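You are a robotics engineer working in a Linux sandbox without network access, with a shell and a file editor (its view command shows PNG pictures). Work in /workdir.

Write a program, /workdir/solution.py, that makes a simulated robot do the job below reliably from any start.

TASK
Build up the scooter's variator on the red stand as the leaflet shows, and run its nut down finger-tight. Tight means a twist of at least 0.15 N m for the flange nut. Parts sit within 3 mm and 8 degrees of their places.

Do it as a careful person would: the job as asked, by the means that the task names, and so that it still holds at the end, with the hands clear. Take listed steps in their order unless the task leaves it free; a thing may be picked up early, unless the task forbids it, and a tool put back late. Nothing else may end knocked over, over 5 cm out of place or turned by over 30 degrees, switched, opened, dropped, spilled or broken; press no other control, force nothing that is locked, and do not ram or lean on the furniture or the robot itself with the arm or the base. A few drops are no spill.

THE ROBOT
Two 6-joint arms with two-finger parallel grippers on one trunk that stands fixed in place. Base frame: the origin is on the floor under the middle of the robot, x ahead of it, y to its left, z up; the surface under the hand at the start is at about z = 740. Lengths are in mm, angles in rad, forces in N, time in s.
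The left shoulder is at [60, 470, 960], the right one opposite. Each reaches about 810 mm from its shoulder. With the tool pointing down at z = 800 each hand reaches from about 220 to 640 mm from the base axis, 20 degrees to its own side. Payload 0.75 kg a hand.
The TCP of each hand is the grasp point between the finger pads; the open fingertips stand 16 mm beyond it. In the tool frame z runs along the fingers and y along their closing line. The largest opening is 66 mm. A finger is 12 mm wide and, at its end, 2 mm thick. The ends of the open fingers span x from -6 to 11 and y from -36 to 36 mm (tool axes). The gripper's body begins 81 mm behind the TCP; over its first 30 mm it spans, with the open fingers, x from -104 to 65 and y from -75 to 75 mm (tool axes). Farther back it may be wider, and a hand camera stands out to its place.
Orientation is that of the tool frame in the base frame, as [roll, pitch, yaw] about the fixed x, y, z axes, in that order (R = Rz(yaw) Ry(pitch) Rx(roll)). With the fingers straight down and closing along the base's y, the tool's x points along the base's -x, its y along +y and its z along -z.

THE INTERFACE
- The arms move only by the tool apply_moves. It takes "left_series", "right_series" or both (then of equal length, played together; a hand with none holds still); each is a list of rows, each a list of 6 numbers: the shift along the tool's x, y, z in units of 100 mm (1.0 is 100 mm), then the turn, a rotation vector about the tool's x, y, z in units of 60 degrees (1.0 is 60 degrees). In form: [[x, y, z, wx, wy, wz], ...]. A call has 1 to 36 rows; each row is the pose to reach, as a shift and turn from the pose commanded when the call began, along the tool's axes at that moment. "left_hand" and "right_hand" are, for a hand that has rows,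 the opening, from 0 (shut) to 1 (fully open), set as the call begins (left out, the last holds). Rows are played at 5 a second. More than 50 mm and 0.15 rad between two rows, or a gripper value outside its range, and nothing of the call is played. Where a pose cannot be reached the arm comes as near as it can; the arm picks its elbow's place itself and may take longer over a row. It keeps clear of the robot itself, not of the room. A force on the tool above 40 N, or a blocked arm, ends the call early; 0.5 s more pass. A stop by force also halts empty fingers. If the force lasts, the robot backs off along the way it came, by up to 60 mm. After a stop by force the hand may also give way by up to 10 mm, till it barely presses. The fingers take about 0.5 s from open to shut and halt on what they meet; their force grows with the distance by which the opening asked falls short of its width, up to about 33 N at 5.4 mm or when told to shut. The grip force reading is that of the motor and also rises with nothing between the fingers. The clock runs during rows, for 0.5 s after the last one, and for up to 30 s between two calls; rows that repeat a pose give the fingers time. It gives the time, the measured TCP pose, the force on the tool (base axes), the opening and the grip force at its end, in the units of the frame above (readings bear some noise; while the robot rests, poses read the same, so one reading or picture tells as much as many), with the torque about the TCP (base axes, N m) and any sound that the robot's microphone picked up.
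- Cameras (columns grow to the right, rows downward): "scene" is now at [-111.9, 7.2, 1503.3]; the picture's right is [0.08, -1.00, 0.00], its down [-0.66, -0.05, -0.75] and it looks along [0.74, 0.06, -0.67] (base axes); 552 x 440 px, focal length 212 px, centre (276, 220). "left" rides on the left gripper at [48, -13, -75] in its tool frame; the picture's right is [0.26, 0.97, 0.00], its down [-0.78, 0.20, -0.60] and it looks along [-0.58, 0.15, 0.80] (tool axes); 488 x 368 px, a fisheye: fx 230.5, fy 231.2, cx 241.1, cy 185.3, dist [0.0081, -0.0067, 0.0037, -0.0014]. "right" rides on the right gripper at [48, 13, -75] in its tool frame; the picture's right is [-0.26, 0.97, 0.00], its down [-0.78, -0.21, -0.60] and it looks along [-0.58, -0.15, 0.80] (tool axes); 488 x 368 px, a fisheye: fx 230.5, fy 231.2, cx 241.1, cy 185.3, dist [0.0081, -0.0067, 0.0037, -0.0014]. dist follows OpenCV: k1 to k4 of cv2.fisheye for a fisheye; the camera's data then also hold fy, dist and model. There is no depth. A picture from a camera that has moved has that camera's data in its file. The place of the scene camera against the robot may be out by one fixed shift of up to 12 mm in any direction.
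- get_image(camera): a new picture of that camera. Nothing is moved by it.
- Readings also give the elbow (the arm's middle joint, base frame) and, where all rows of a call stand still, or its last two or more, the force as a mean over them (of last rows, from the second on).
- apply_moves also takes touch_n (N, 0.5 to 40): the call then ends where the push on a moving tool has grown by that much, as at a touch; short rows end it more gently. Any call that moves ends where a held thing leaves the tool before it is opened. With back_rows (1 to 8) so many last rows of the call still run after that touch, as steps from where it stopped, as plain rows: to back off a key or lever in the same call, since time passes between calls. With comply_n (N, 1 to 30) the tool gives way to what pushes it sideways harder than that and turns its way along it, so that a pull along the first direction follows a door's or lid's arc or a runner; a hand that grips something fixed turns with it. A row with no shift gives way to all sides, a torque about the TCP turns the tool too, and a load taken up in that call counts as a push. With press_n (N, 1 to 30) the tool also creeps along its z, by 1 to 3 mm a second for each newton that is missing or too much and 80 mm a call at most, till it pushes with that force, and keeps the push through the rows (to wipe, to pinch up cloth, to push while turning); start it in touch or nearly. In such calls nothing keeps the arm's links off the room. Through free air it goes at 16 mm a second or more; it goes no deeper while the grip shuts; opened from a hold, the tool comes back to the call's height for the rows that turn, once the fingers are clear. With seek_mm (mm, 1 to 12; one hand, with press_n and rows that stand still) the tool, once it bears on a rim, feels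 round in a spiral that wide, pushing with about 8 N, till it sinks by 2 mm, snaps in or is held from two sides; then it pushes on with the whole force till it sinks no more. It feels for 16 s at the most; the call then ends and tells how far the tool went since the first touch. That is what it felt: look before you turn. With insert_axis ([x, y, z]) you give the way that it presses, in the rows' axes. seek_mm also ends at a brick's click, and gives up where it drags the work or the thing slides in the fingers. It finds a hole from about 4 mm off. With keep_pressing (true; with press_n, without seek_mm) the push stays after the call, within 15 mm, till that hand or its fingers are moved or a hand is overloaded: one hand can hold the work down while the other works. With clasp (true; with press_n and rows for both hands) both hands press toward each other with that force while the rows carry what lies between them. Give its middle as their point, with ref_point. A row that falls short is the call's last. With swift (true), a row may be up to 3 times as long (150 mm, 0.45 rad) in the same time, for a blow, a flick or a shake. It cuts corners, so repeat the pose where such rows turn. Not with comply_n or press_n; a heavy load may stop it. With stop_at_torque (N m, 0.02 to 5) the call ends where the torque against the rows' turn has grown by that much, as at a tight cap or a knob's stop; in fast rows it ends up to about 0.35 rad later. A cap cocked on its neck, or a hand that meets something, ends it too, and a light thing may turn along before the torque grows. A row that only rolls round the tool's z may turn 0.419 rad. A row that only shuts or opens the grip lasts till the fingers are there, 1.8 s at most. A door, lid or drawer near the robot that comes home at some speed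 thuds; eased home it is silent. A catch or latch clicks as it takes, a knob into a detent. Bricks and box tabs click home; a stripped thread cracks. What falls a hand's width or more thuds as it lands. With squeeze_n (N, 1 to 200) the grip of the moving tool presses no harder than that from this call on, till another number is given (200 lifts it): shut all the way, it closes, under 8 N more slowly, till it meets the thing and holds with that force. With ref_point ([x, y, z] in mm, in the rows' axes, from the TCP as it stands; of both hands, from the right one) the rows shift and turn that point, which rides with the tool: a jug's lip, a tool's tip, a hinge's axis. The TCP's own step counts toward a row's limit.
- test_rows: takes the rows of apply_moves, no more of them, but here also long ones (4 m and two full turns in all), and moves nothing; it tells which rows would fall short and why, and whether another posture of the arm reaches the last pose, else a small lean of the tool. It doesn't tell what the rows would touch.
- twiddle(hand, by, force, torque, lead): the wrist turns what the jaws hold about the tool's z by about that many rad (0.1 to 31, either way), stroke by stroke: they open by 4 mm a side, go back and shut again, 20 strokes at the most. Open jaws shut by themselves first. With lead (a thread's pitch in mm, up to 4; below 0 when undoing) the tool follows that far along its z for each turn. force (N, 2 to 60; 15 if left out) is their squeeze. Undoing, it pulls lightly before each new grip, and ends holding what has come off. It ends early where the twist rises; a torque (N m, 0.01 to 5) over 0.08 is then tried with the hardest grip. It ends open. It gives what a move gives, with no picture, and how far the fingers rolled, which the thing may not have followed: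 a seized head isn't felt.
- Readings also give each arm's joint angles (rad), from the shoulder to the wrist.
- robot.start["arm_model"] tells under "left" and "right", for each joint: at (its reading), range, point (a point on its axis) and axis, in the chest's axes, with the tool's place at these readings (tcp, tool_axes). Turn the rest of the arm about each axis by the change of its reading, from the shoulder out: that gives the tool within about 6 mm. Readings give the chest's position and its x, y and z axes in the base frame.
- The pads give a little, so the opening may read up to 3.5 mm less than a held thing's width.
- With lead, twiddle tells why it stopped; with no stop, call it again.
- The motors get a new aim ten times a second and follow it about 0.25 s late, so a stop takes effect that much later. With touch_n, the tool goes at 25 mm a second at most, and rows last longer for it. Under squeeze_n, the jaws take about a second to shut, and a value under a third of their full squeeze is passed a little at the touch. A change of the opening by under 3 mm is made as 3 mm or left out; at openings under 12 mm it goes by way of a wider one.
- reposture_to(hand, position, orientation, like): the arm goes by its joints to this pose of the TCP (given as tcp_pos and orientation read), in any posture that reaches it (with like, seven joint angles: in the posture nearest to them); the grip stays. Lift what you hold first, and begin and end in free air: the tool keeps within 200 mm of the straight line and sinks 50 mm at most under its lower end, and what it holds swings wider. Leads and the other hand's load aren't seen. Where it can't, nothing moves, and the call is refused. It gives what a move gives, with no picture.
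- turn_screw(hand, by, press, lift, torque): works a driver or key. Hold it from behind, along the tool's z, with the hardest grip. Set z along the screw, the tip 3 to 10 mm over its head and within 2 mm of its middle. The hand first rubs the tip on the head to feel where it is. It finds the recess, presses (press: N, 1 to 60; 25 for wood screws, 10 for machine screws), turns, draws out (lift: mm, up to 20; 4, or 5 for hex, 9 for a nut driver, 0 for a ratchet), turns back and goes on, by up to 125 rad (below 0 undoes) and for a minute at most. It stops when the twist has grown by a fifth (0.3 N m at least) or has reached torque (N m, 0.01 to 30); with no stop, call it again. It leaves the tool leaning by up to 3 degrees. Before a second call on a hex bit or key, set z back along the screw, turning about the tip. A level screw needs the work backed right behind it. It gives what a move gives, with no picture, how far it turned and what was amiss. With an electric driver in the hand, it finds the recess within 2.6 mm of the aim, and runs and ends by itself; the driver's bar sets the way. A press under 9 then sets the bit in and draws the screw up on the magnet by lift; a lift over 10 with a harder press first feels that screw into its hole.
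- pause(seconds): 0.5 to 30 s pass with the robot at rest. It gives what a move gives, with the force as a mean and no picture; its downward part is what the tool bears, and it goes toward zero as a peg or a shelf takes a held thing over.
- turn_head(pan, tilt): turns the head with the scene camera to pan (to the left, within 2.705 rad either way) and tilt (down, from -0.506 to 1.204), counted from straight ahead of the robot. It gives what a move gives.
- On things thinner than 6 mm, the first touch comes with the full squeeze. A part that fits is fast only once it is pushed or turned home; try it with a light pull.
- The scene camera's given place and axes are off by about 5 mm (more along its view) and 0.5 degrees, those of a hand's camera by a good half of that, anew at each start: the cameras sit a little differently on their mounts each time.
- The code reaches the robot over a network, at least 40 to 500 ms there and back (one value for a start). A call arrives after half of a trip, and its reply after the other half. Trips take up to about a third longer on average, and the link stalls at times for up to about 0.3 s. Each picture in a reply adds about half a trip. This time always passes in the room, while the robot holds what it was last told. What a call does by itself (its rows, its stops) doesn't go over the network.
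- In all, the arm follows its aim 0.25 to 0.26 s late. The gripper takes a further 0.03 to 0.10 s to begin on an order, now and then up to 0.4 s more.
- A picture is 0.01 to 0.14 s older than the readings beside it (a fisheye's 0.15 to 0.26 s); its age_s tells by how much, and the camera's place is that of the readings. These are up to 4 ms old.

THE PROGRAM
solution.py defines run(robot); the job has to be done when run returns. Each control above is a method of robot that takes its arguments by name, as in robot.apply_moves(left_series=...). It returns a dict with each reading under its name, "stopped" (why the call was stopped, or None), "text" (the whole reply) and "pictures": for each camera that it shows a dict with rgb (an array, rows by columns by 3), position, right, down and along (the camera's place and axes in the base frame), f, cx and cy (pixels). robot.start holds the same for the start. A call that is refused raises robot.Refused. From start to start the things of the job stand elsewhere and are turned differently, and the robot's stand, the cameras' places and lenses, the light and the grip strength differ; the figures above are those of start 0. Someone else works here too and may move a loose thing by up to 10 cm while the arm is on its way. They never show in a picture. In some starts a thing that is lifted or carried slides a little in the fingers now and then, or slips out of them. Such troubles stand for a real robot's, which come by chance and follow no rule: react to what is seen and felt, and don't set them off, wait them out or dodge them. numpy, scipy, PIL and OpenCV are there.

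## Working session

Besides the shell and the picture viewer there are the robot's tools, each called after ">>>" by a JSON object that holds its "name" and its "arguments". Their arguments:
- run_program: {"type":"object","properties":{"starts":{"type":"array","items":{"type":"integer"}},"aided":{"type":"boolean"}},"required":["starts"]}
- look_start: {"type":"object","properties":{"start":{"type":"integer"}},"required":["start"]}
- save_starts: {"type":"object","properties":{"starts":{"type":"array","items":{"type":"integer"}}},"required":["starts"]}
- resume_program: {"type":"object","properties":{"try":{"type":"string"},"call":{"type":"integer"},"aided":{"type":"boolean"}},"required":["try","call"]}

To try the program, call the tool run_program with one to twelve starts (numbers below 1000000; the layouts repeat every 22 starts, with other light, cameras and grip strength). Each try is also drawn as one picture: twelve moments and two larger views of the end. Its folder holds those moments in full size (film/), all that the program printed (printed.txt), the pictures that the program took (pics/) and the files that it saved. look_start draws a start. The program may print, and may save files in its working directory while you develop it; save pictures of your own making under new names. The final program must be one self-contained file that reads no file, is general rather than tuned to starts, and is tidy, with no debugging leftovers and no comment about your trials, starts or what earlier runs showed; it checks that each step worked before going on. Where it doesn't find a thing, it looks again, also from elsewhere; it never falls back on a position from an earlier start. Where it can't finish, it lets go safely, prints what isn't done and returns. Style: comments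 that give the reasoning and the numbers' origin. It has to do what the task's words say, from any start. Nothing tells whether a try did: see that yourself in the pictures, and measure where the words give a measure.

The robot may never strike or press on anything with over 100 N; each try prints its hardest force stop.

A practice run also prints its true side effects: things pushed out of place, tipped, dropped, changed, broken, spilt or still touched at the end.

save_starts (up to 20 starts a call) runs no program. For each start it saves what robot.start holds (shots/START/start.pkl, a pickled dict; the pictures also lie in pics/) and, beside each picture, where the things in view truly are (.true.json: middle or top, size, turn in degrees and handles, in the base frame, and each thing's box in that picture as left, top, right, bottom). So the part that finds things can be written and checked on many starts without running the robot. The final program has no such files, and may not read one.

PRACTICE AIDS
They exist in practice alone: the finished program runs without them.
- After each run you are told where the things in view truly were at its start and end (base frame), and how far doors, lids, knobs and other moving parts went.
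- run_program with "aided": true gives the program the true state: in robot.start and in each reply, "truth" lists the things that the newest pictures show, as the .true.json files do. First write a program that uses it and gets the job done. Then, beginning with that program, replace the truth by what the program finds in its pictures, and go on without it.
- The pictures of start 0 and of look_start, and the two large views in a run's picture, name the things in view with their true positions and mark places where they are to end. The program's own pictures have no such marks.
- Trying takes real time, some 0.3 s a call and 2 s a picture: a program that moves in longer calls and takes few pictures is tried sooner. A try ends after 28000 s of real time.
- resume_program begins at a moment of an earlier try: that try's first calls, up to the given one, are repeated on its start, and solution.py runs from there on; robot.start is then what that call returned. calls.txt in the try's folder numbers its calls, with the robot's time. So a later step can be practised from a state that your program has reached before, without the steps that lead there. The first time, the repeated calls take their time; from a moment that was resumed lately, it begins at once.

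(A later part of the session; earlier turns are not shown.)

```bash
cd /workdir; cat src/k_steps.py; cat devhook.py
```

```text
STEPS = ("boss", 1), ("roller", 6), ("plate", 1), ("slide", 3), ("nut", 1)  # as on the leaflet
# Where a part is tried in turn (tool x and y, mm). The camera judges x worst, along its view.
SEARCH = (0, 0), (0, 0), (1.8, 0), (-1.8, 0), (0, 1.8), (0, -1.8), (3.5, 0), (-3.5, 0)


class Fitter(Worker):
    """Builds the variator."""

    # ------------------------------------------------------------ bringing the stand near

    def skirt(self):
        """Points round the stand's foot and pulley, in its own frame."""
        return STAND.points[np.linalg.norm(STAND.points[:, :2], axis=1) > 61][::3]

    def slide_room(self, goal, solids, boards=True):
        """The least room round the stand on its straight way to goal."""
        here, skirt = self.bench.stand, self.skirt()
        way = np.linspace(0, 1, 14)[:, None] * np.r_[goal - here[:2, 3], 0]
        points = (carry(here, skirt) + way[:, None]).reshape(-1, 3)
        rooms = [shape.distance(carry(inv(T), points)).min() for shape, T in solids]
        if boards:
            gaps = ndimage.distance_transform_edt(self.bench.heights == TABLE) * CELL
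            cells = np.round((points[:, :2] - GRID[0, 0]) / CELL).astype(int).clip(0)
            rooms.append(np.percentile(gaps[cells[:, 0], cells[:, 1]], 0.3))
        return min(rooms + [50])

    def working_place(self):
        """Where both arms reach all round the stud with the hand upright, clear of the boards."""
        places = [np.array([x, y], float) for x in (335, 350, 365) for y in range(-24, 25, 6)]
        return min(places, key=lambda p: abs(p[0] - 345) / 10 + abs(p[1]) / 4
                   - min(self.slide_room(p, []), 10))

    def stud_grasp(self, goal):
        """An arm and a grasp low on the stud that hold for the whole way to goal."""
        here, solids = self.bench.stand, self.bench.solids()
        move = shift(*(goal - here[:2, 3]) * 1.15)
        best = np.inf, None, None
        for cost, arm, grasp in self.planner.picks("stand", here):
            T = here @ grasp.T
            cost += posture_cost(arm, move @ T, 30)
            if cost < best[0]:
                cost += room_cost(self.bench.clearance(T, 28, solids) - 1)
                best = min(best, (cost, arm, T), key=lambda option: option[0])
        return best[1:]

    def drag(self, goal):
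        arm, T = self.stud_grasp(goal)
        if arm is None:
            raise Trouble("the stand is out of reach")
        print("drag", arm.hand, goal, "lean %.0f" % lean(T))  #D
        G = inv(self.bench.stand) @ T
        self.travel(arm, T @ shift(z=-55), 28)
        seen = self.sight(arm.look(), 2 * DEG)
        if seen is None:
            return
        T = seen @ G
        for back in 25, 0:
            arm.glide(T @ shift(z=-back), spacing=6)
            arm.settle(T @ shift(z=-back), 1.5)
        arm.grip(0)
        start, way = arm.tool, np.r_[goal - seen[:2, 3], 0]
        # The stand takes some 13 N to slide. The arm gives under that, most of all round its
        # shoulder, so the aim runs ahead by a lead that is corrected after each leg.
        outward = unit((start[:3, 3] - SHOULDER[arm.hand]) * [1, 1, 0])
        lead, last = 22 * unit(way) - 14 * (unit(way) @ outward) * outward + 2 * UP, start
        for gone in [*np.arange(15, norm(way) - 10, 35), norm(way)]:
            if not 7 < arm.width < 14:
                break
            aim = pose(gone * unit(way) + lead) @ start
            arm.follow(arm.line(aim, last, spacing=6), free=False)
            behind = (gone * unit(way) - (arm.tool - start)[:3, 3]) * [1, 1, 0]
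            print("  drag behind", behind, arm.reply[arm.hand + "_wrist_force"], D6(gap(arm.tool, start)))  #D
            if arm.reply["stopped"] or norm(behind) > 22:  # something is in the way
                break
            lead, last = lead + 0.7 * behind, aim
        arm.command_known = False  # anchoring the command anew takes the strain off the arm
        self.bench.stand = pose((arm.tool - start)[:3, 3] * [1, 1, 0]) @ self.bench.stand
        self.let_go(arm, 30, 60)

    def relocate_stand(self):
        """Find the stand again after it has moved."""
        self.stay += 1
        for distance in 175, 260, 330:
            for arm in sorted(self.arms, key=lambda arm: norm((arm.tool - self.bench.stand)[:3, 3])):
                view = self.view_of(arm, carry(self.bench.stand, 45 * UP), distance, off=8)
                if view is None:
                    continue
                if self.sight(view, 10 * DEG) is None:
                    fit = discover_stand(Colours(view))
                    if fit is None or fit.agree < 0.4:
                        continue
                    turns = [fit.T @ rz(k * PI / 3) for k in range(6)]
                    self.bench.stand = max(turns, key=lambda T: likeness(view, MARKS, [T], 0.8)[0]
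                                           - 0.15 * norm(gap(T, self.bench.stand)[3:]))
                    if self.sight(view, 2 * DEG) is None:
                        continue
                return self.recalibrate()
        raise Trouble("the red stand was lost from sight")

    def bring_stand_near(self):
        """No hand reaches down upright over the stand where it is put, so slide it nearer."""
        for _ in range(8):
            goal = self.working_place()
            # Once parts are in, a little creeping under the pushes is let pass.
            if self.bench.from_stud(np.r_[goal, 0]) < (25 if self.bench.fitted else 11):
                return
            blocking = [part for part in self.bench.parts
                        if part.failures < 3 and self.bench.from_stud(part.p) > RIM
                        and self.slide_room(goal, [part.solid], False) < 10]
            print("goal", goal, "blocking", [(p.kind, p.p.round()) for p in blocking])  #D
            for part in blocking:
                self.clear_away(part, [goal])
            if not blocking:
                self.drag(goal)
                self.relocate_stand()
        raise Trouble("the stand could not be brought within reach")

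    # ------------------------------------------------------------ looking at the work

    def stand_in(self, view):
        """The stand's pose as a hand close over it sees it; what is hidden is taken as known."""
        bench, behind = self.bench, copy.copy(view)
        behind.screens = view.screens + self.fitted_solids()
        prior = spread((2, 2, 1), (0.3, 0.3, 0.6))
        fit = fit_edges([behind], STAND, bench.stand, prior, (5, 4, 3, 2, 2))
        if fit.agree < 0.7:
            found = sweep(behind, STAND, bench.stand, 2.5 * DEG)[0]
            found = pose(view.on_level(view.pixel(found[:3, 3]), TABLE), bench.stand[:3, :3])
            other = fit_edges([behind], STAND, found, spread((3, 3, 1), (0.3, 0.3, 2)))
            fit = other if other.agree > fit.agree + 0.1 else fit
        print("  stand in", view.index, view.arm.hand, "%.2f" % fit.agree, fit.count, D6(gap(fit.T, bench.stand)))  #D
        dev_mark(view, "stand", fit.T)  #D
        if fit.agree < 0.4 and fit.count > 40:
            raise Trouble("the stand is no longer where it was")
        # The stand creeps when it is pushed; one picture is only half believed.
        d = gap(fit.T, bench.stand) * [1, 1, 0, 0, 0, 1]
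        bench.stand = nudge(bench.stand, 0.5 * d * min(fit.count / 400, 1))
        return fit.T

    def work_picture(self, view):
        """A picture of the stand, placed by the stand itself so that the arm's errors drop out."""
        seen = self.stand_in(view)
        view, move = copy.copy(view), self.bench.stand @ inv(seen)
        view.T, view.screens = move @ view.T, [(shape, move @ T) for shape, T in view.screens]
        return Colours(view), self.bench.stand

    def measure(self, kind, seat, pictures):
        """The fit of a part at its seat, and its pose in the stand's frame."""
        others = [(STAND, np.eye(4))] + [(SHAPES[other], T) for other, T in self.bench.fitted
                                         if T is not seat]
        placed = []
        for colours, stand in pictures:
            placed.append(colours.among([]))
            view = placed[-1].view
            view.T = inv(stand) @ view.T
            view.screens = [(shape, inv(stand) @ T) for shape, T in view.screens] + others
        fit = fit_edges([colours.view for colours in placed], SHAPES[kind], seat,
                        spread(2.5, 6), (6, 5, 4, 3, 3, 2, 2))
        each = [refit(colours, kind, fit.T, spread(0.5, 1), (2, 2)) for colours in placed]
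        fit.score = np.average([one.score for one in each], weights=[one.count + 1 for one in each])
        for colours, one in zip(placed, each):  #D
            dev_mark(_VIEWS[colours.view.index], kind, _VIEWS[colours.view.index].T @ inv(colours.view.T) @ fit.T, "seat %.2f" % one.score)  #D
        return fit

    def sits_well(self, kind, seat, fit):
        """The task allows 3 mm and 8 degrees; the plate must also leave room for the slides."""
        off = gap(inv(seat) @ fit.T, np.eye(4))
        angles = off[3:5] if kind in ("boss", "roller", "nut") else off[3:]
        print("  seat", kind, "%.2f %.2f %d" % (fit.score, fit.agree, fit.count), P6(fit.T), D6(off))  #D
        return (fit.score > 0.33 and np.abs(off[:3]).max() < 2.8
                and norm(angles) < (2 if kind == "plate" else 6.5) * DEG)

    def inspect(self, arm, kind, seats):
        """Check some seats from two sides, or from four when in doubt. True if all is well.

        A part that does not sit well is listed as loose again, so that it is built in anew.
        """
        bench, pictures = self.bench, []
        middle = np.mean([seat[:3, 3] for seat in seats], 0)
        for swings in (-50, 40), (-130, 110):
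            for swing in swings:
                view = self.view_of(arm, carry(bench.stand, middle), 145, lean=0, swing=swing, off=8)
                if view is not None:
                    pictures.append(self.work_picture(view))
            fits = [(seat, self.measure(kind, seat, pictures)) for seat in seats if pictures]
            wrong = [(seat, fit) for seat, fit in fits if not self.sits_well(kind, seat, fit)]
            if not wrong:
                return True
        for seat, fit in wrong:
            print(f"a {kind} does not sit well")
            bench.fitted = [item for item in bench.fitted if item[1] is not seat]
            if fit.score > 0.33:
                bench.parts.append(Part(COLOUR[kind], bench.stand @ fit.T, kind))
        note_small_parts([colours for colours, _ in pictures], bench)
        return False

    # ------------------------------------------------------------ building in

    def aim(self, arm, kind, grasp, seat):
        """The tool's pose with the held part in its seat, from one picture of both."""
        place = self.stand_in(self.check_hold(arm, kind, grasp)) @ seat
        T = place @ grasp.T
        if kind == "nut" and lean(T) < 8:  # the wrist turns it, so the hand has to be upright
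            T = pose(place[:3, 3]) @ upright(-T[:3, 2]) @ pose(-place[:3, 3]) @ T
        if arm.joints(T, -0.05) is None or lean(T) > LEAN[kind] + 8:
            raise Trouble(f"the {kind} has turned in the fingers")
        return T

    def height(self, arm, T):
        return (arm.tool - T)[2, 3]

    def feel_in(self, arm, kind, grasp, seat, top, coax=None):
        """Lower a part into the opening that it meets at this height over its seat.

        Where it lands on the rim, it is lifted, measured again and tried a little aside.
        Returns the tool's pose with the part in its seat.
        """
        for aside in SEARCH:
            T = self.aim(arm, kind, grasp, seat) @ shift(*aside)
            arm.glide(shift(z=top + 4) @ T, spacing=3)
            arm.settle(shift(z=top + 4) @ T, 0.9)
            over = gap(arm.tool, T)  #D
            arm.glide(shift(z=top - 8) @ T, spacing=2.5, free=False)
            print("  feel", aside, "over", D6(over), "then", D6(gap(arm.tool, T)), "top %.1f" % top, arm.reply[arm.hand + "_wrist_force"])  #D
            if coax and self.height(arm, T) > top - 6:
                coax()
                print("  coaxed", (arm.tool - T)[:3, 3])  #D
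            if self.height(arm, T) < top - 4.5:
                return T
            arm.glide(shift(z=top + 10) @ T)
        raise Trouble(f"the {kind} does not go in")

    def thread_on(self, arm, kind, grasp, seat, coax=None):
        top = STUD_TOP + foot(SHAPES[kind], seat) - seat[2, 3]
        return self.feel_in(arm, kind, grasp, seat, top, coax)

    def fit_boss(self, arm, grasp, seat):
        T = self.thread_on(arm, "boss", grasp, seat)
        # The fingertips stay over the pulley's hub (40 mm high); the boss slides the rest.
        tips = carry(inv(self.bench.stand) @ T, (3, 0, 16))[2]
        arm.glide(shift(z=max(44 - tips, 3)) @ T, spacing=5, free=False)
        print("  down", D6(gap(arm.tool, T)), arm.reply[arm.hand + "_wrist_force"])  #D

    def fit_roller(self, arm, grasp, seat):
        T = self.aim(arm, "roller", grasp, seat)
        arm.glide(shift(z=11) @ T, spacing=5)
        arm.settle(shift(z=11) @ T)
        # At 3 mm the roller is between the channel's walls, and the fingertips are over them.
        arm.glide(shift(z=3) @ T, spacing=3)
        print("  down", D6(gap(arm.tool, T)), arm.reply[arm.hand + "_wrist_force"])  #D

    def fit_plate(self, arm, grasp, seat):
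        T = self.thread_on(arm, "plate", grasp, seat)
        arm.glide(shift(z=10) @ T, spacing=4, free=False)
        # More of the stand shows from here, to turn the notches onto the ribs by.
        T = self.aim(arm, "plate", grasp, seat)
        arm.glide(shift(z=5) @ T, spacing=3, free=False)
        arm.glide(T, spacing=3, free=False)
        print("  down", D6(gap(arm.tool, T)), arm.reply[arm.hand + "_wrist_force"])  #D

    def fit_slide(self, arm, grasp, seat):
        # Its lower end meets the top of the rib 9 mm over the seat.
        T = self.feel_in(arm, "slide", grasp, seat, 9, lambda: arm.press(6, 6))
        arm.press(10, 10)
        print("  down", D6(gap(arm.tool, T)), arm.reply[arm.hand + "_wrist_force"])  #D

    def fit_nut(self, arm, grasp, seat):
        def twirl():
            """Turned to and fro under a light push, the nut finds the stud's plain tip."""
            first = -1.4 * np.sign(arm.read[5])
            for angle in first, -first:
                arm.roll(angle, 0.1, press_n=4, stop_at_torque=0.2)

        self.thread_on(arm, "nut", grasp, seat, twirl)
        arm.roll(2 * PI, 0.1, press_n=4, stop_at_torque=0.2)

    def build_in(self, kind):
        arm, grasp = self.fetch(kind)
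        seat = self.planner.seating(arm, kind, grasp, self.bench.solids())[1]
        self.travel(arm, shift(z=ENTRY[kind]) @ self.bench.stand @ seat @ grasp.T)
        getattr(self, "fit_" + kind)(arm, grasp, seat)
        self.bench.fitted.append((kind, seat))
        if kind == "nut":
            return
        arm.held = None
        arm.grip(grasp.width + (5 if kind == "roller" else 8))
        arm.withdraw(shift(z=40) @ arm.tool @ shift(z=-10))
        self.inspect(arm, kind, [seat])

    # ------------------------------------------------------------ running the nut down

    def nut_in(self, arm):
        """The nut's pose on the stud, upright, as the open hand round it sees it."""
        view = arm.look()
        stand, colours = self.stand_in(view), Colours(view)
        flats = heading((inv(stand) @ view.tool)[:, 0])
        fit = max((refit(colours, "nut", stand @ shift(z=z) @ rz(flats + angle * DEG),
                         spread((0.4, 0.4, 3), (1, 1, 10)))
                   for z in range(73, 86, 3) for angle in (-20, 0, 20)), key=lambda fit: fit.score)
        T = inv(stand) @ fit.T
        print("  nut %.2f" % fit.score, P6(T))  #D
        dev_mark(view, "nut", fit.T)  #D
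        return pose(carry(stand, T[2, 3] * UP)) @ rz(heading(fit.T[:, 0])), T[2, 3]

    def grip_nut(self, arm, nut, aside):
        """Shut the fingers on two flats, their tips 1.5 mm over the flange, the wrist wound back."""
        holds = [nut @ rz(k * PI / 3) @ DOWN @ shift(-aside, 0, -13.2) for k in range(6)]
        holds = [T for T in holds if arm.joints(T, 0.05) is not None]
        if not holds:
            raise Trouble("the nut is out of reach")
        T = min(holds, key=lambda T: arm.joints(T)[5])
        arm.follow([arm.joints(T)], hold=2)
        arm.settle(T)
        arm.grip(0)
        if arm.width < 14:  # the bare stud is 12 mm thick
            self.bench.fitted.pop()
            raise Trouble("the nut is not on the stud")

    def run_nut_down(self):
        """Stroke by stroke of the wrist, 1.25 mm a turn, till it has twice stopped on the twist."""
        top = self.bench.stand @ shift(z=95)
        arm = min(self.arms, key=lambda arm: norm((arm.tool - top)[:3, 3]))
        arm.held, stops, stopped = None, 0, False
        if norm((arm.tool - top)[:2, 3]) > 8:
            for above in 25, 0:
                self.travel(arm, shift(z=above) @ pose(top[:3, 3]) @ DOWN, 44)
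        for _ in range(20):
            arm.grip(34)
            nut, height = self.nut_in(arm)
            # The nut's middle is 79 mm up where the thread takes it, and 72 mm on the hub.
            stops += stopped and height < 75.5
            if stops == 2:
                return self.let_go(arm, 40, 70)
            if stopped:  # a slow short stroke asks for more; past 0.5 rad the pads would jump
                self.grip_nut(arm, nut, 2)
                arm.roll(0.4, 0.02, stop_at_torque=0.28)
            else:
                self.grip_nut(arm, nut, 0)
                arm.roll(2 * PI, 0.1, stop_at_torque=0.18, **{"press_n": 4} if height > 78.5 else {})
            stopped = "torque" in (arm.reply["stopped"] or "")
            print("  stroke", "q5 %.2f" % arm.read[5], "w %.1f" % arm.width, arm.reply[arm.hand + "_torque"], stopped)  #D
            if stopped and height > 77:  # it binds far from home: ease it, never force it
                arm.roll(-1.5, 0.1)
                stopped = False
        raise Trouble("the nut does not get tight")

    # ------------------------------------------------------------ the whole job

    def rise(self):
        """Lift the hands straight out of whatever they are at."""
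        for arm in self.arms:
            if not arm.held and arm.width < 30:
                arm.grip(arm.width + 6)
            arm.withdraw(forward(arm.hand, self.raised(arm, arm.q, TABLE + 150)))

    def recover(self):
        """After a mishap nothing is taken as known: empty the hands and look at all again."""
        self.rise()
        self.relocate_stand()
        for arm in self.arms:
            if arm.held:
                self.lay(arm)
        strays = [part for part in self.bench.parts if self.bench.from_stud(part.p) < RIM]
        views = [self.view_of(arm, carry(self.bench.stand, 45 * UP), 170, off=8) for arm in self.arms]
        self.take_stock([view for view in views if view] + self.sweep_bench())
        self.bench.parts += [part for part in strays if part.colour == "grey"]

    def do_step(self, kind, count):
        bench, upset = self.bench, False
        for _ in range(count + 7):
            try:
                if upset:
                    self.recover()
                upset = False
                if len(bench.seats(kind)) < count:
                    self.bring_stand_near()
                    self.build_in(kind)
                    dev_save(self, "%s%d" % (kind, len(bench.seats(kind)))) if kind != "nut" else None  #D
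                if len(bench.seats(kind)) < count:
                    continue
                if kind == "nut":
                    return self.run_nut_down()
                # Each part was checked as it went in, but a later one may have jogged it.
                if count == 1 or self.inspect(self.nearer_arm(bench.stand[:3, 3]), kind, bench.seats(kind)):
                    return
            except (Trouble, self.robot.Refused) as trouble:
                print(trouble)
                upset = True
        raise Trouble(f"the {kind} step kept going wrong")

    def stand_back(self):
        self.rise()
        for arm in self.arms:
            if arm.held:
                self.lay(arm)
            self.park(arm)


def run(robot):
    robot = Counter(robot)  #D
    fitter, left = Fitter(robot), dict(STEPS)
    try:
        fitter.get_to_know()
        dev_save(fitter, "survey")  #D
        for kind, count in STEPS:
            fitter.do_step(kind, count)
            del left[kind]
    except Exception as error:
        __import__("traceback").print_exc()  #D
        print(f"stopping: {error}")
    try:
        fitter.stand_back()
    except Exception as error:
        print(f"the hands could not be drawn back: {error}")
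    dev_dump()  #D
    print("not done: " + ", ".join(left) if left else "the variator is built and its nut is tight")
import pickle as _pk, os as _os
np.set_printoptions(suppress=True, linewidth=200, precision=1)
_VIEWS=[]; _LAST={}
def dev_view(v):
    v.index=len(_VIEWS); _VIEWS.append(v); v.truth=_LAST.get('truth'); v.call=_LAST.get('n')
def dev_dump(job=None,name='views.pkl'):
    out=[]
    for v in _VIEWS:
        held=None
        if v.held: held=([k for k,s in SHAPES.items() if s is v.held[0]][0],v.held[1])
        out.append(dict(pic=v.picture,hand=v.arm.hand,read=v.read,width=v.width,held=held,T=v.T,tool=v.tool,marks=getattr(v,'marks',[]),offset=v.arm.offset,mount=v.arm.mount,told=v.arm.told_mount,truth=v.truth,call=v.call))
    _pk.dump(out,open(name,'wb'))
def dev_mark(v,kind,T,label=''):
    if not hasattr(v,'marks'): v.marks=[]
    v.marks.append((kind,inv(v.T)@T,label))
def P6(T):
    return '[%.1f %.1f %.1f | z %.2f %.2f %.2f yaw %.1f]'%(*T[:3,3],*T[:3,2],heading(T[:,0])/DEG)
def D6(d):
    return '(%.1f %.1f %.1f | %.1f %.1f %.1f)'%(*d[:3],*(d[3:]/DEG))
class Counter:
    def __init__(s,r,n=0): s.__dict__.update(r=r,n=n)
    def __getattr__(s,k):
        a=getattr(s.r,k)
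        if k in('start','Refused') or not callable(a): return a
        def f(*x,**y):
            s.__dict__['n']+=1
            r=a(*x,**y); _LAST.update(truth=r.get('truth'),n=s.n)
            return r
        return f
def _shape_state(s): return s.__dict__
def dev_save(w,name,**extra):
    st=dict(n=w.robot.n,stay=w.stay,sweeps=w.sweeps,extra=extra,
      arms=[{k:v for k,v in a.__dict__.items() if k not in('robot','reply','held')} for a in w.arms],
      bench={k:v for k,v in w.bench.__dict__.items() if k not in('parts','fixtures')},
      parts=[dict(p.__dict__) for p in w.bench.parts],fixtures=[(s.__dict__,T) for s,T in w.bench.fixtures],
      sightings=[dict(s.__dict__,arm=s.arm.hand) for s in w.sightings])
    _pk.dump(st,open(name+'.ck','wb')); print('CHECKPOINT',name,'call',w.robot.n,'cpu %.0f'%__import__('time').process_time())
def _make(cls,d):
    o=cls.__new__(cls); o.__dict__.update(d); return o
def dev_load(cls,robot,path):
    st=_pk.load(open(path,'rb')); w=cls.__new__(cls); w.robot=robot=Counter(robot,st['n']); w.stay=st['stay']; w.sweeps=st.get('sweeps',1); w.carried=None
    w.arms=[_make(Arm,dict(d,robot=robot,held=None)) for d in st['arms']]
    for a in w.arms:
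        if a.hand+'_tcp_pos' in robot.start: a.note(robot.start)
    w.bench=_make(Bench,st['bench']); w.bench.parts=[_make(Part,d) for d in st['parts']]; w.bench.fixtures=[(_make(Shape,d),T) for d,T in st['fixtures']]
    w.sightings=[_make(Sighting,dict(d,arm=w.arms[HANDS.index(d['arm'])])) for d in st['sightings']]
    w.planner=Planner(w.bench,w.arms); w.extra=st['extra']
    return w
```

```bash
cd /workdir; wc -l runs/021_start67/printed.txt runs/021_start81/printed.txt; grep -n "CHECKPOINT" runs/021_start67/printed.txt; awk '/CHECKPOINT plate1/{f=1} f' runs/021_start67/printed.txt | cut -c1-230 | head -130
```

```text
  463 runs/021_start67/printed.txt
  344 runs/021_start81/printed.txt
  807 total
29:CHECKPOINT survey call 35 cpu 15
135:CHECKPOINT boss1 call 332 cpu 58
156:CHECKPOINT roller1 call 374 cpu 64
169:CHECKPOINT roller2 call 396 cpu 67
182:CHECKPOINT roller3 call 421 cpu 69
194:CHECKPOINT roller4 call 441 cpu 70
216:CHECKPOINT roller5 call 483 cpu 75
236:CHECKPOINT roller6 call 522 cpu 77
260:CHECKPOINT plate1 call 554 cpu 81
274:CHECKPOINT slide1 call 578 cpu 83
307:CHECKPOINT slide2 call 640 cpu 93
CHECKPOINT plate1 call 554 cpu 81
  examine 172 [('slide', '0.81', '[523.0 319.8 757.5 | z -0.01 -0.01 1.00 yaw 119.4]'), ('slide', '0.61', '[522.9 319.8 757.5 | z -0.00 -0.01 1.00 yaw -60.8]')]
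plan slide cost 2 ('left', 20, 'lean 1', 32, True)
  pre-grasp 173 0.82 (0.1 -0.7 0.7 | -0.2 -0.3 0.5)
  at grasp (-0.2 -0.0 -0.7 | -0.1 -0.0 0.0)
  hold 174 w 19.2 0.80 0.88 109 (0.1 0.0 0.1 | 0.3 -1.2 -0.1)
  hold 175 w 19.2 0.80 0.87 107 (0.0 -0.0 0.1 | 0.9 0.8 -0.0)
  stand in 175 left 0.78 322 (0.4 -0.8 0.0 | 0.0 -0.0 -0.1)
  feel (0, 0) over (0.1 -0.4 11.9 | -0.1 -0.2 -0.0) then (-0.3 0.3 1.5 | -0.1 -0.1 -0.2) top 9.0 [-2.6, 6.7, 3.9]
   press 10 (0.5 -1.9 -5.2 | -0.5 -0.3 0.0) [-0.7, 0.4, 13.6]
  down (0.2 -1.7 -3.7 | -0.5 -0.4 -0.2) [-0.7, 0.4, 13.6]
  stand in 176 left 0.91 357 (1.0 -1.5 0.9 | 0.2 0.0 -0.1)
  stand in 177 left 0.85 355 (-0.6 -0.0 0.3 | 0.0 0.1 -0.0)
  seat slide 0.73 0.84 225 [-24.4 -42.4 56.7 | z 0.02 -0.00 1.00 yaw -120.2] (-1.0 0.0 -0.6 | -1.3 -0.5 -0.2)
CHECKPOINT slide1 call 578 cpu 83
  examine 178 [('slide', '0.77', '[529.8 388.2 744.4 | z -0.25 0.97 0.01 yaw 90.8]'), ('slide', '0.43', '[531.3 388.3 743.9 | z -0.09 0.99 -0.06 yaw -170.7]')]
  examine 179 [('slide', '0.77', '[529.9 388.2 744.3 | z -0.24 0.97 -0.02 yaw -62.4]'), ('slide', '0.55', '[529.9 388.3 744.3 | z -0.25 0.97 -0.00 yaw -178.3]')]
plan slide cost 170 ('left', 20, 'lean 1', 32, False)
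  pre-grasp 180 0.80 (0.6 -1.0 -0.3 | 1.2 0.2 0.6)
  at grasp (-0.0 -0.9 -0.5 | 0.0 0.1 0.2)
  hold 181 w 19.2 0.74 0.76 77 (0.2 0.4 0.1 | -1.0 0.8 -0.7)
  hold 182 w 19.2 0.80 0.83 76 (0.2 -0.1 -0.6 | 0.3 -1.0 0.2)
   press 2 (0.4 0.0 -5.7 | 0.0 -0.0 0.0) [-5.8, 3.5, 4.4]
  laid [336.3 269.6 744.3 | z -0.76 0.65 -0.00 yaw -13.4] foot 738.3 lean 1
  examine 183 [('slide', '0.86', '[336.7 269.9 743.4 | z -0.77 0.63 0.02 yaw 112.4]'), ('slide', '0.46', '[335.7 272.5 747.2 | z -0.48 -0.88 0.01 yaw -93.4]')]
plan slide cost 171 ('left', 20, 'lean 1', 32, False)
  pre-grasp 184 0.82 (0.3 0.0 -0.5 | -0.0 -0.3 0.0)
  at grasp (-0.6 0.2 -0.2 | -0.0 -0.1 -0.1)
  hold 185 w 19.2 0.79 0.82 76 (0.2 0.2 -1.6 | 0.3 -1.4 0.6)
  hold 186 w 19.2 0.81 0.84 76 (-0.1 0.0 0.4 | 0.4 0.2 -0.0)
   press 2 (-0.4 0.2 -5.6 | 0.1 -0.1 0.0) [0.6, 0.3, 7.7]
  laid [334.5 271.0 743.8 | z -0.77 0.64 0.00 yaw 148.8] foot 737.8 lean 2
  examine 187 [('slide', '0.87', '[335.2 270.5 742.9 | z -0.78 0.62 0.01 yaw 92.4]'), ('slide', '0.40', '[328.3 274.3 749.2 | z 0.66 0.75 -0.00 yaw -41.0]')]
plan slide cost inf None
  examine 188 [('slide', '0.85', '[568.3 221.9 757.7 | z -0.01 0.01 1.00 yaw -44.1]'), ('slide', '0.50', '[568.3 221.9 757.7 | z -0.01 0.00 1.00 yaw 135.9]')]
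plan slide cost 6 ('left', 20, 'lean 1', 32, True)
  pre-grasp 189 0.90 (0.0 0.1 0.7 | 0.5 -0.2 -0.4)
  at grasp (1.1 0.5 1.6 | 0.2 0.3 -0.0)
  hold 190 w 19.2 0.84 0.90 86 (0.3 0.1 -0.2 | -0.0 -1.5 0.2)
  hold 191 w 19.2 0.69 0.76 90 (0.3 -0.1 -0.5 | 0.3 -0.0 -0.1)
  stand in 191 left 0.93 148 (-0.9 -0.3 0.3 | 0.1 -0.1 0.3)
  feel (0, 0) over (-0.0 -0.6 13.7 | -0.4 0.0 -0.1) then (0.3 0.5 0.9 | 0.1 -0.1 -0.2) top 9.0 [-2.2, 2.8, 3.9]
   press 10 (0.7 -1.5 -3.9 | -0.4 -0.2 0.0) [1.5, -4.1, 12.6]
  down (0.9 -1.0 -3.0 | -0.3 -0.3 -0.1) [1.5, -4.1, 12.6]
  stand in 192 left 0.90 308 (0.8 -0.2 0.1 | 0.1 0.1 0.3)
  stand in 193 left 0.97 155 (-0.3 0.4 -0.1 | 0.0 -0.3 -0.0)
  seat slide 0.71 0.79 208 [-24.3 44.2 57.1 | z -0.06 -0.04 1.00 yaw 120.1] (0.4 -1.1 -0.2 | -4.4 -0.4 0.1)
CHECKPOINT slide2 call 640 cpu 93
  examine 194 [('slide', '0.84', '[335.3 270.4 742.5 | z -0.77 0.64 0.01 yaw 87.1]'), ('slide', '0.42', '[333.6 273.0 746.7 | z -0.49 -0.87 -0.01 yaw 128.7]')]
plan slide cost inf None
  examine 195 [('slide', '0.86', '[335.5 270.4 742.6 | z -0.77 0.64 0.01 yaw 103.4]'), ('slide', '0.47', '[329.0 274.8 749.2 | z -0.62 -0.78 -0.01 yaw -38.6]')]
plan slide cost inf None
  examine 196 [('slide', '0.85', '[335.3 270.5 742.6 | z -0.78 0.63 0.01 yaw 94.5]'), ('slide', '0.50', '[334.6 270.8 745.0 | z -0.78 0.63 -0.00 yaw -144.3]')]
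plan slide cost inf None
  examine 197 [('slide', '0.83', '[335.5 270.4 742.4 | z -0.77 0.64 0.01 yaw 75.1]'), ('slide', '0.55', '[334.6 270.8 745.0 | z -0.77 0.63 -0.00 yaw -144.6]')]
plan slide cost inf None
  examine 198 [('slide', '0.82', '[335.5 270.4 742.0 | z -0.78 0.63 0.02 yaw 94.0]'), ('slide', '0.44', '[328.6 274.8 749.1 | z -0.62 -0.79 0.02 yaw -38.3]')]
plan slide cost inf None
  examine 199 [('slide', '0.86', '[335.6 270.4 742.3 | z -0.77 0.63 0.01 yaw 70.1]'), ('slide', '0.54', '[334.7 270.8 745.1 | z -0.78 0.63 -0.00 yaw -134.8]')]
plan slide cost inf None
  examine 200 [('slide', '0.88', '[335.5 270.3 742.2 | z -0.77 0.64 0.01 yaw 114.9]'), ('slide', '0.50', '[334.5 270.7 745.2 | z -0.77 0.63 -0.01 yaw -160.1]')]
plan slide cost inf None
  examine 201 [('slide', '0.87', '[335.6 270.2 742.4 | z -0.77 0.64 0.01 yaw 92.8]'), ('slide', '0.57', '[334.8 270.6 744.9 | z -0.77 0.64 -0.01 yaw -159.9]')]
plan slide cost inf None
  examine 202 [('slide', '0.87', '[335.8 270.1 742.0 | z -0.77 0.63 0.01 yaw 89.4]'), ('slide', '0.56', '[335.0 270.5 744.7 | z -0.77 0.63 -0.00 yaw -160.4]')]
plan slide cost inf None
  examine 203 [('slide', '0.86', '[335.8 270.3 741.8 | z -0.78 0.63 0.01 yaw 97.2]'), ('slide', '0.55', '[334.9 270.7 744.6 | z -0.77 0.63 -0.00 yaw -140.4]')]
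plan slide cost inf None
  examine 204 [('slide', '0.86', '[334.8 270.5 744.1 | z -0.78 0.63 -0.00 yaw 44.6]'), ('slide', '0.53', '[334.6 270.5 744.7 | z -0.77 0.63 -0.01 yaw -160.2]')]
plan slide cost inf None
  examine 205 [('slide', '0.89', '[335.4 270.4 742.8 | z -0.77 0.64 0.01 yaw 77.8]'), ('slide', '0.43', '[328.9 274.8 749.3 | z -0.61 -0.80 -0.00 yaw -37.3]')]
plan slide cost inf None
  examine 206 [('slide', '0.85', '[335.3 270.4 742.6 | z -0.78 0.63 0.01 yaw 114.9]'), ('slide', '0.42', '[333.9 272.8 746.4 | z -0.48 -0.88 0.00 yaw 169.7]')]
plan slide cost inf None
  examine 207 [('slide', '0.86', '[335.4 270.5 742.2 | z -0.77 0.63 0.01 yaw 87.4]'), ('slide', '0.55', '[334.5 270.9 745.1 | z -0.77 0.64 -0.00 yaw -153.6]')]
plan slide cost inf None
  examine 208 [('slide', '0.81', '[334.6 270.8 745.4 | z -0.78 0.63 -0.01 yaw 29.4]'), ('slide', '0.53', '[334.5 270.8 745.4 | z -0.77 0.63 -0.01 yaw -155.3]')]
plan slide cost inf None
  examine 209 [('slide', '0.79', '[334.4 270.7 744.7 | z -0.77 0.63 -0.00 yaw 5.7]'), ('slide', '0.42', '[328.7 274.9 749.0 | z -0.63 -0.78 -0.01 yaw -38.7]')]
plan slide cost inf None
the slide could not be picked up
  stand in 210 left 0.90 267 (0.2 -0.4 0.3 | -0.3 -0.1 -0.3)
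calibrated [ 0.7 -0.1  0.1 -3.1 -0.9  1.1 -0.1 -0.   0.5 -1.5  0.6 -3.2] rms 0.66 23
[('yellow', [586.0, -281.0, 757.0])]
no slide is in sight
  stand in 221 right 0.76 268 (-0.6 1.1 0.1 | -0.3 0.5 0.1)
calibrated [ 0.7 -0.1  0.1 -3.1 -0.9  1.1 -0.1 -0.   0.5 -1.5  0.6 -3.2] rms 0.67 24
[('yellow', [585.0, -282.0, 757.0])]
no slide is in sight
  stand in 232 left 0.90 259 (0.5 -1.3 0.2 | -0.3 -0.2 -0.1)
calibrated [ 0.7 -0.1  0.1 -3.1 -0.9  1.1 -0.1 -0.   0.5 -1.5  0.6 -3.2] rms 0.67 25
[('yellow', [584.0, -281.0, 757.0]), ('green', [333.0, 274.0, 748.0])]
  examine 243 [('slide', '0.78', '[334.6 270.7 745.3 | z -0.77 0.63 -0.00 yaw 31.6]'), ('slide', '0.48', '[328.8 274.9 749.2 | z -0.61 -0.79 0.00 yaw -37.9]')]
plan slide cost 166 ('left', 20, 'lean 1', 32, False)
  pre-grasp 244 0.82 (0.3 0.2 -0.7 | 0.1 0.2 0.6)
  at grasp (-1.1 -0.0 -0.7 | 0.2 -0.2 -0.0)
  hold 245 w 19.2 0.81 0.84 75 (-0.6 0.3 0.0 | -0.4 -0.9 -0.8)
  hold 246 w 19.2 0.78 0.80 77 (0.2 -0.1 -0.5 | 1.0 -0.2 0.7)
   press 2 (1.2 -1.0 -4.2 | -0.2 -0.2 0.0) [-4.7, 5.3, 7.9]
  laid [336.4 269.0 745.0 | z -0.76 0.65 -0.00 yaw 5.7] foot 738.9 lean 1
  examine 247 [('slide', '0.84', '[336.7 268.5 744.9 | z -0.77 0.63 -0.01 yaw 17.6]'), ('slide', '0.45', '[331.0 272.7 749.3 | z -0.63 -0.78 -0.00 yaw -38.8]')]
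plan slide cost 168 ('left', 20, 'lean 1', 32, False)
  pre-grasp 248 0.84 (0.6 0.2 -0.7 | 0.2 0.1 0.1)
  at grasp (-0.4 -0.8 0.4 | -0.0 0.2 0.4)
  hold 249 w 19.2 0.84 0.86 82 (0.1 0.3 -0.3 | 0.2 -0.7 0.0)
  hold 250 w 19.2 0.84 0.87 78 (-0.0 -0.0 0.1 | 0.5 -0.1 0.3)
   press 2 (-0.1 0.1 -4.8 | -0.0 -0.1 -0.0) [-1.3, 0.9, 8.5]
  laid [334.5 270.0 744.6 | z -0.77 0.64 -0.00 yaw -113.6] foot 738.5 lean 1
  examine 251 [('slide', '0.84', '[334.7 269.9 743.5 | z -0.78 0.63 0.00 yaw 138.8]'), ('slide', '0.42', '[328.2 274.1 748.5 | z 0.62 0.78 0.02 yaw -38.6]')]
plan slide cost inf None
  examine 252 [('slide', '0.84', '[334.6 269.8 743.4 | z -0.77 0.64 0.00 yaw 92.7]'), ('slide', '0.44', '[328.1 274.3 749.3 | z -0.62 -0.78 -0.01 yaw -38.3]')]
plan slide cost inf None
  examine 253 [('slide', '0.87', '[335.0 269.7 742.7 | z -0.77 0.63 0.01 yaw 116.7]'), ('slide', '0.43', '[328.3 274.3 749.2 | z -0.61 -0.79 -0.00 yaw -37.6]')]
plan slide cost inf None
  examine 254 [('slide', '0.85', '[335.2 269.5 742.3 | z -0.78 0.63 0.01 yaw 114.0]'), ('slide', '0.45', '[328.4 274.2 749.3 | z -0.61 -0.80 -0.00 yaw -37.3]')]
plan slide cost inf None
  examine 255 [('slide', '0.89', '[335.1 269.7 742.5 | z -0.78 0.62 0.01 yaw 98.3]'), ('slide', '0.55', '[334.5 270.0 744.5 | z -0.78 0.62 -0.00 yaw -135.6]')]
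plan slide cost inf None
  examine 256 [('slide', '0.85', '[335.1 269.8 742.3 | z -0.78 0.62 0.02 yaw 111.7]'), ('slide', '0.51', '[334.2 270.2 745.2 | z -0.78 0.63 -0.00 yaw -140.3]')]
plan slide cost inf None
  examine 257 [('slide', '0.89', '[335.1 269.8 742.2 | z -0.77 0.63 0.01 yaw 90.5]'), ('slide', '0.47', '[328.6 274.2 749.2 | z -0.62 -0.78 -0.01 yaw -38.4]')]
plan slide cost inf None
  examine 258 [('slide', '0.84', '[335.2 269.6 742.3 | z -0.77 0.64 0.01 yaw 120.0]'), ('slide', '0.43', '[328.4 274.1 749.8 | z -0.62 -0.78 -0.00 yaw -38.3]')]
plan slide cost inf None
  examine 259 [('slide', '0.85', '[335.0 269.6 742.6 | z -0.78 0.63 0.01 yaw 84.2]'), ('slide', '0.46', '[328.4 273.8 748.1 | z 0.62 0.78 0.02 yaw -38.5]')]
plan slide cost inf None
  examine 260 [('slide', '0.84', '[335.3 269.5 742.5 | z -0.78 0.63 0.01 yaw 79.6]'), ('slide', '0.44', '[328.9 273.7 749.1 | z -0.62 -0.78 -0.00 yaw -38.5]')]
plan slide cost inf None
  examine 261 [('slide', '0.87', '[334.8 269.7 742.6 | z -0.78 0.62 0.02 yaw 116.7]'), ('slide', '0.56', '[334.1 270.1 745.2 | z -0.78 0.63 -0.00 yaw -132.8]')]
plan slide cost inf None
```

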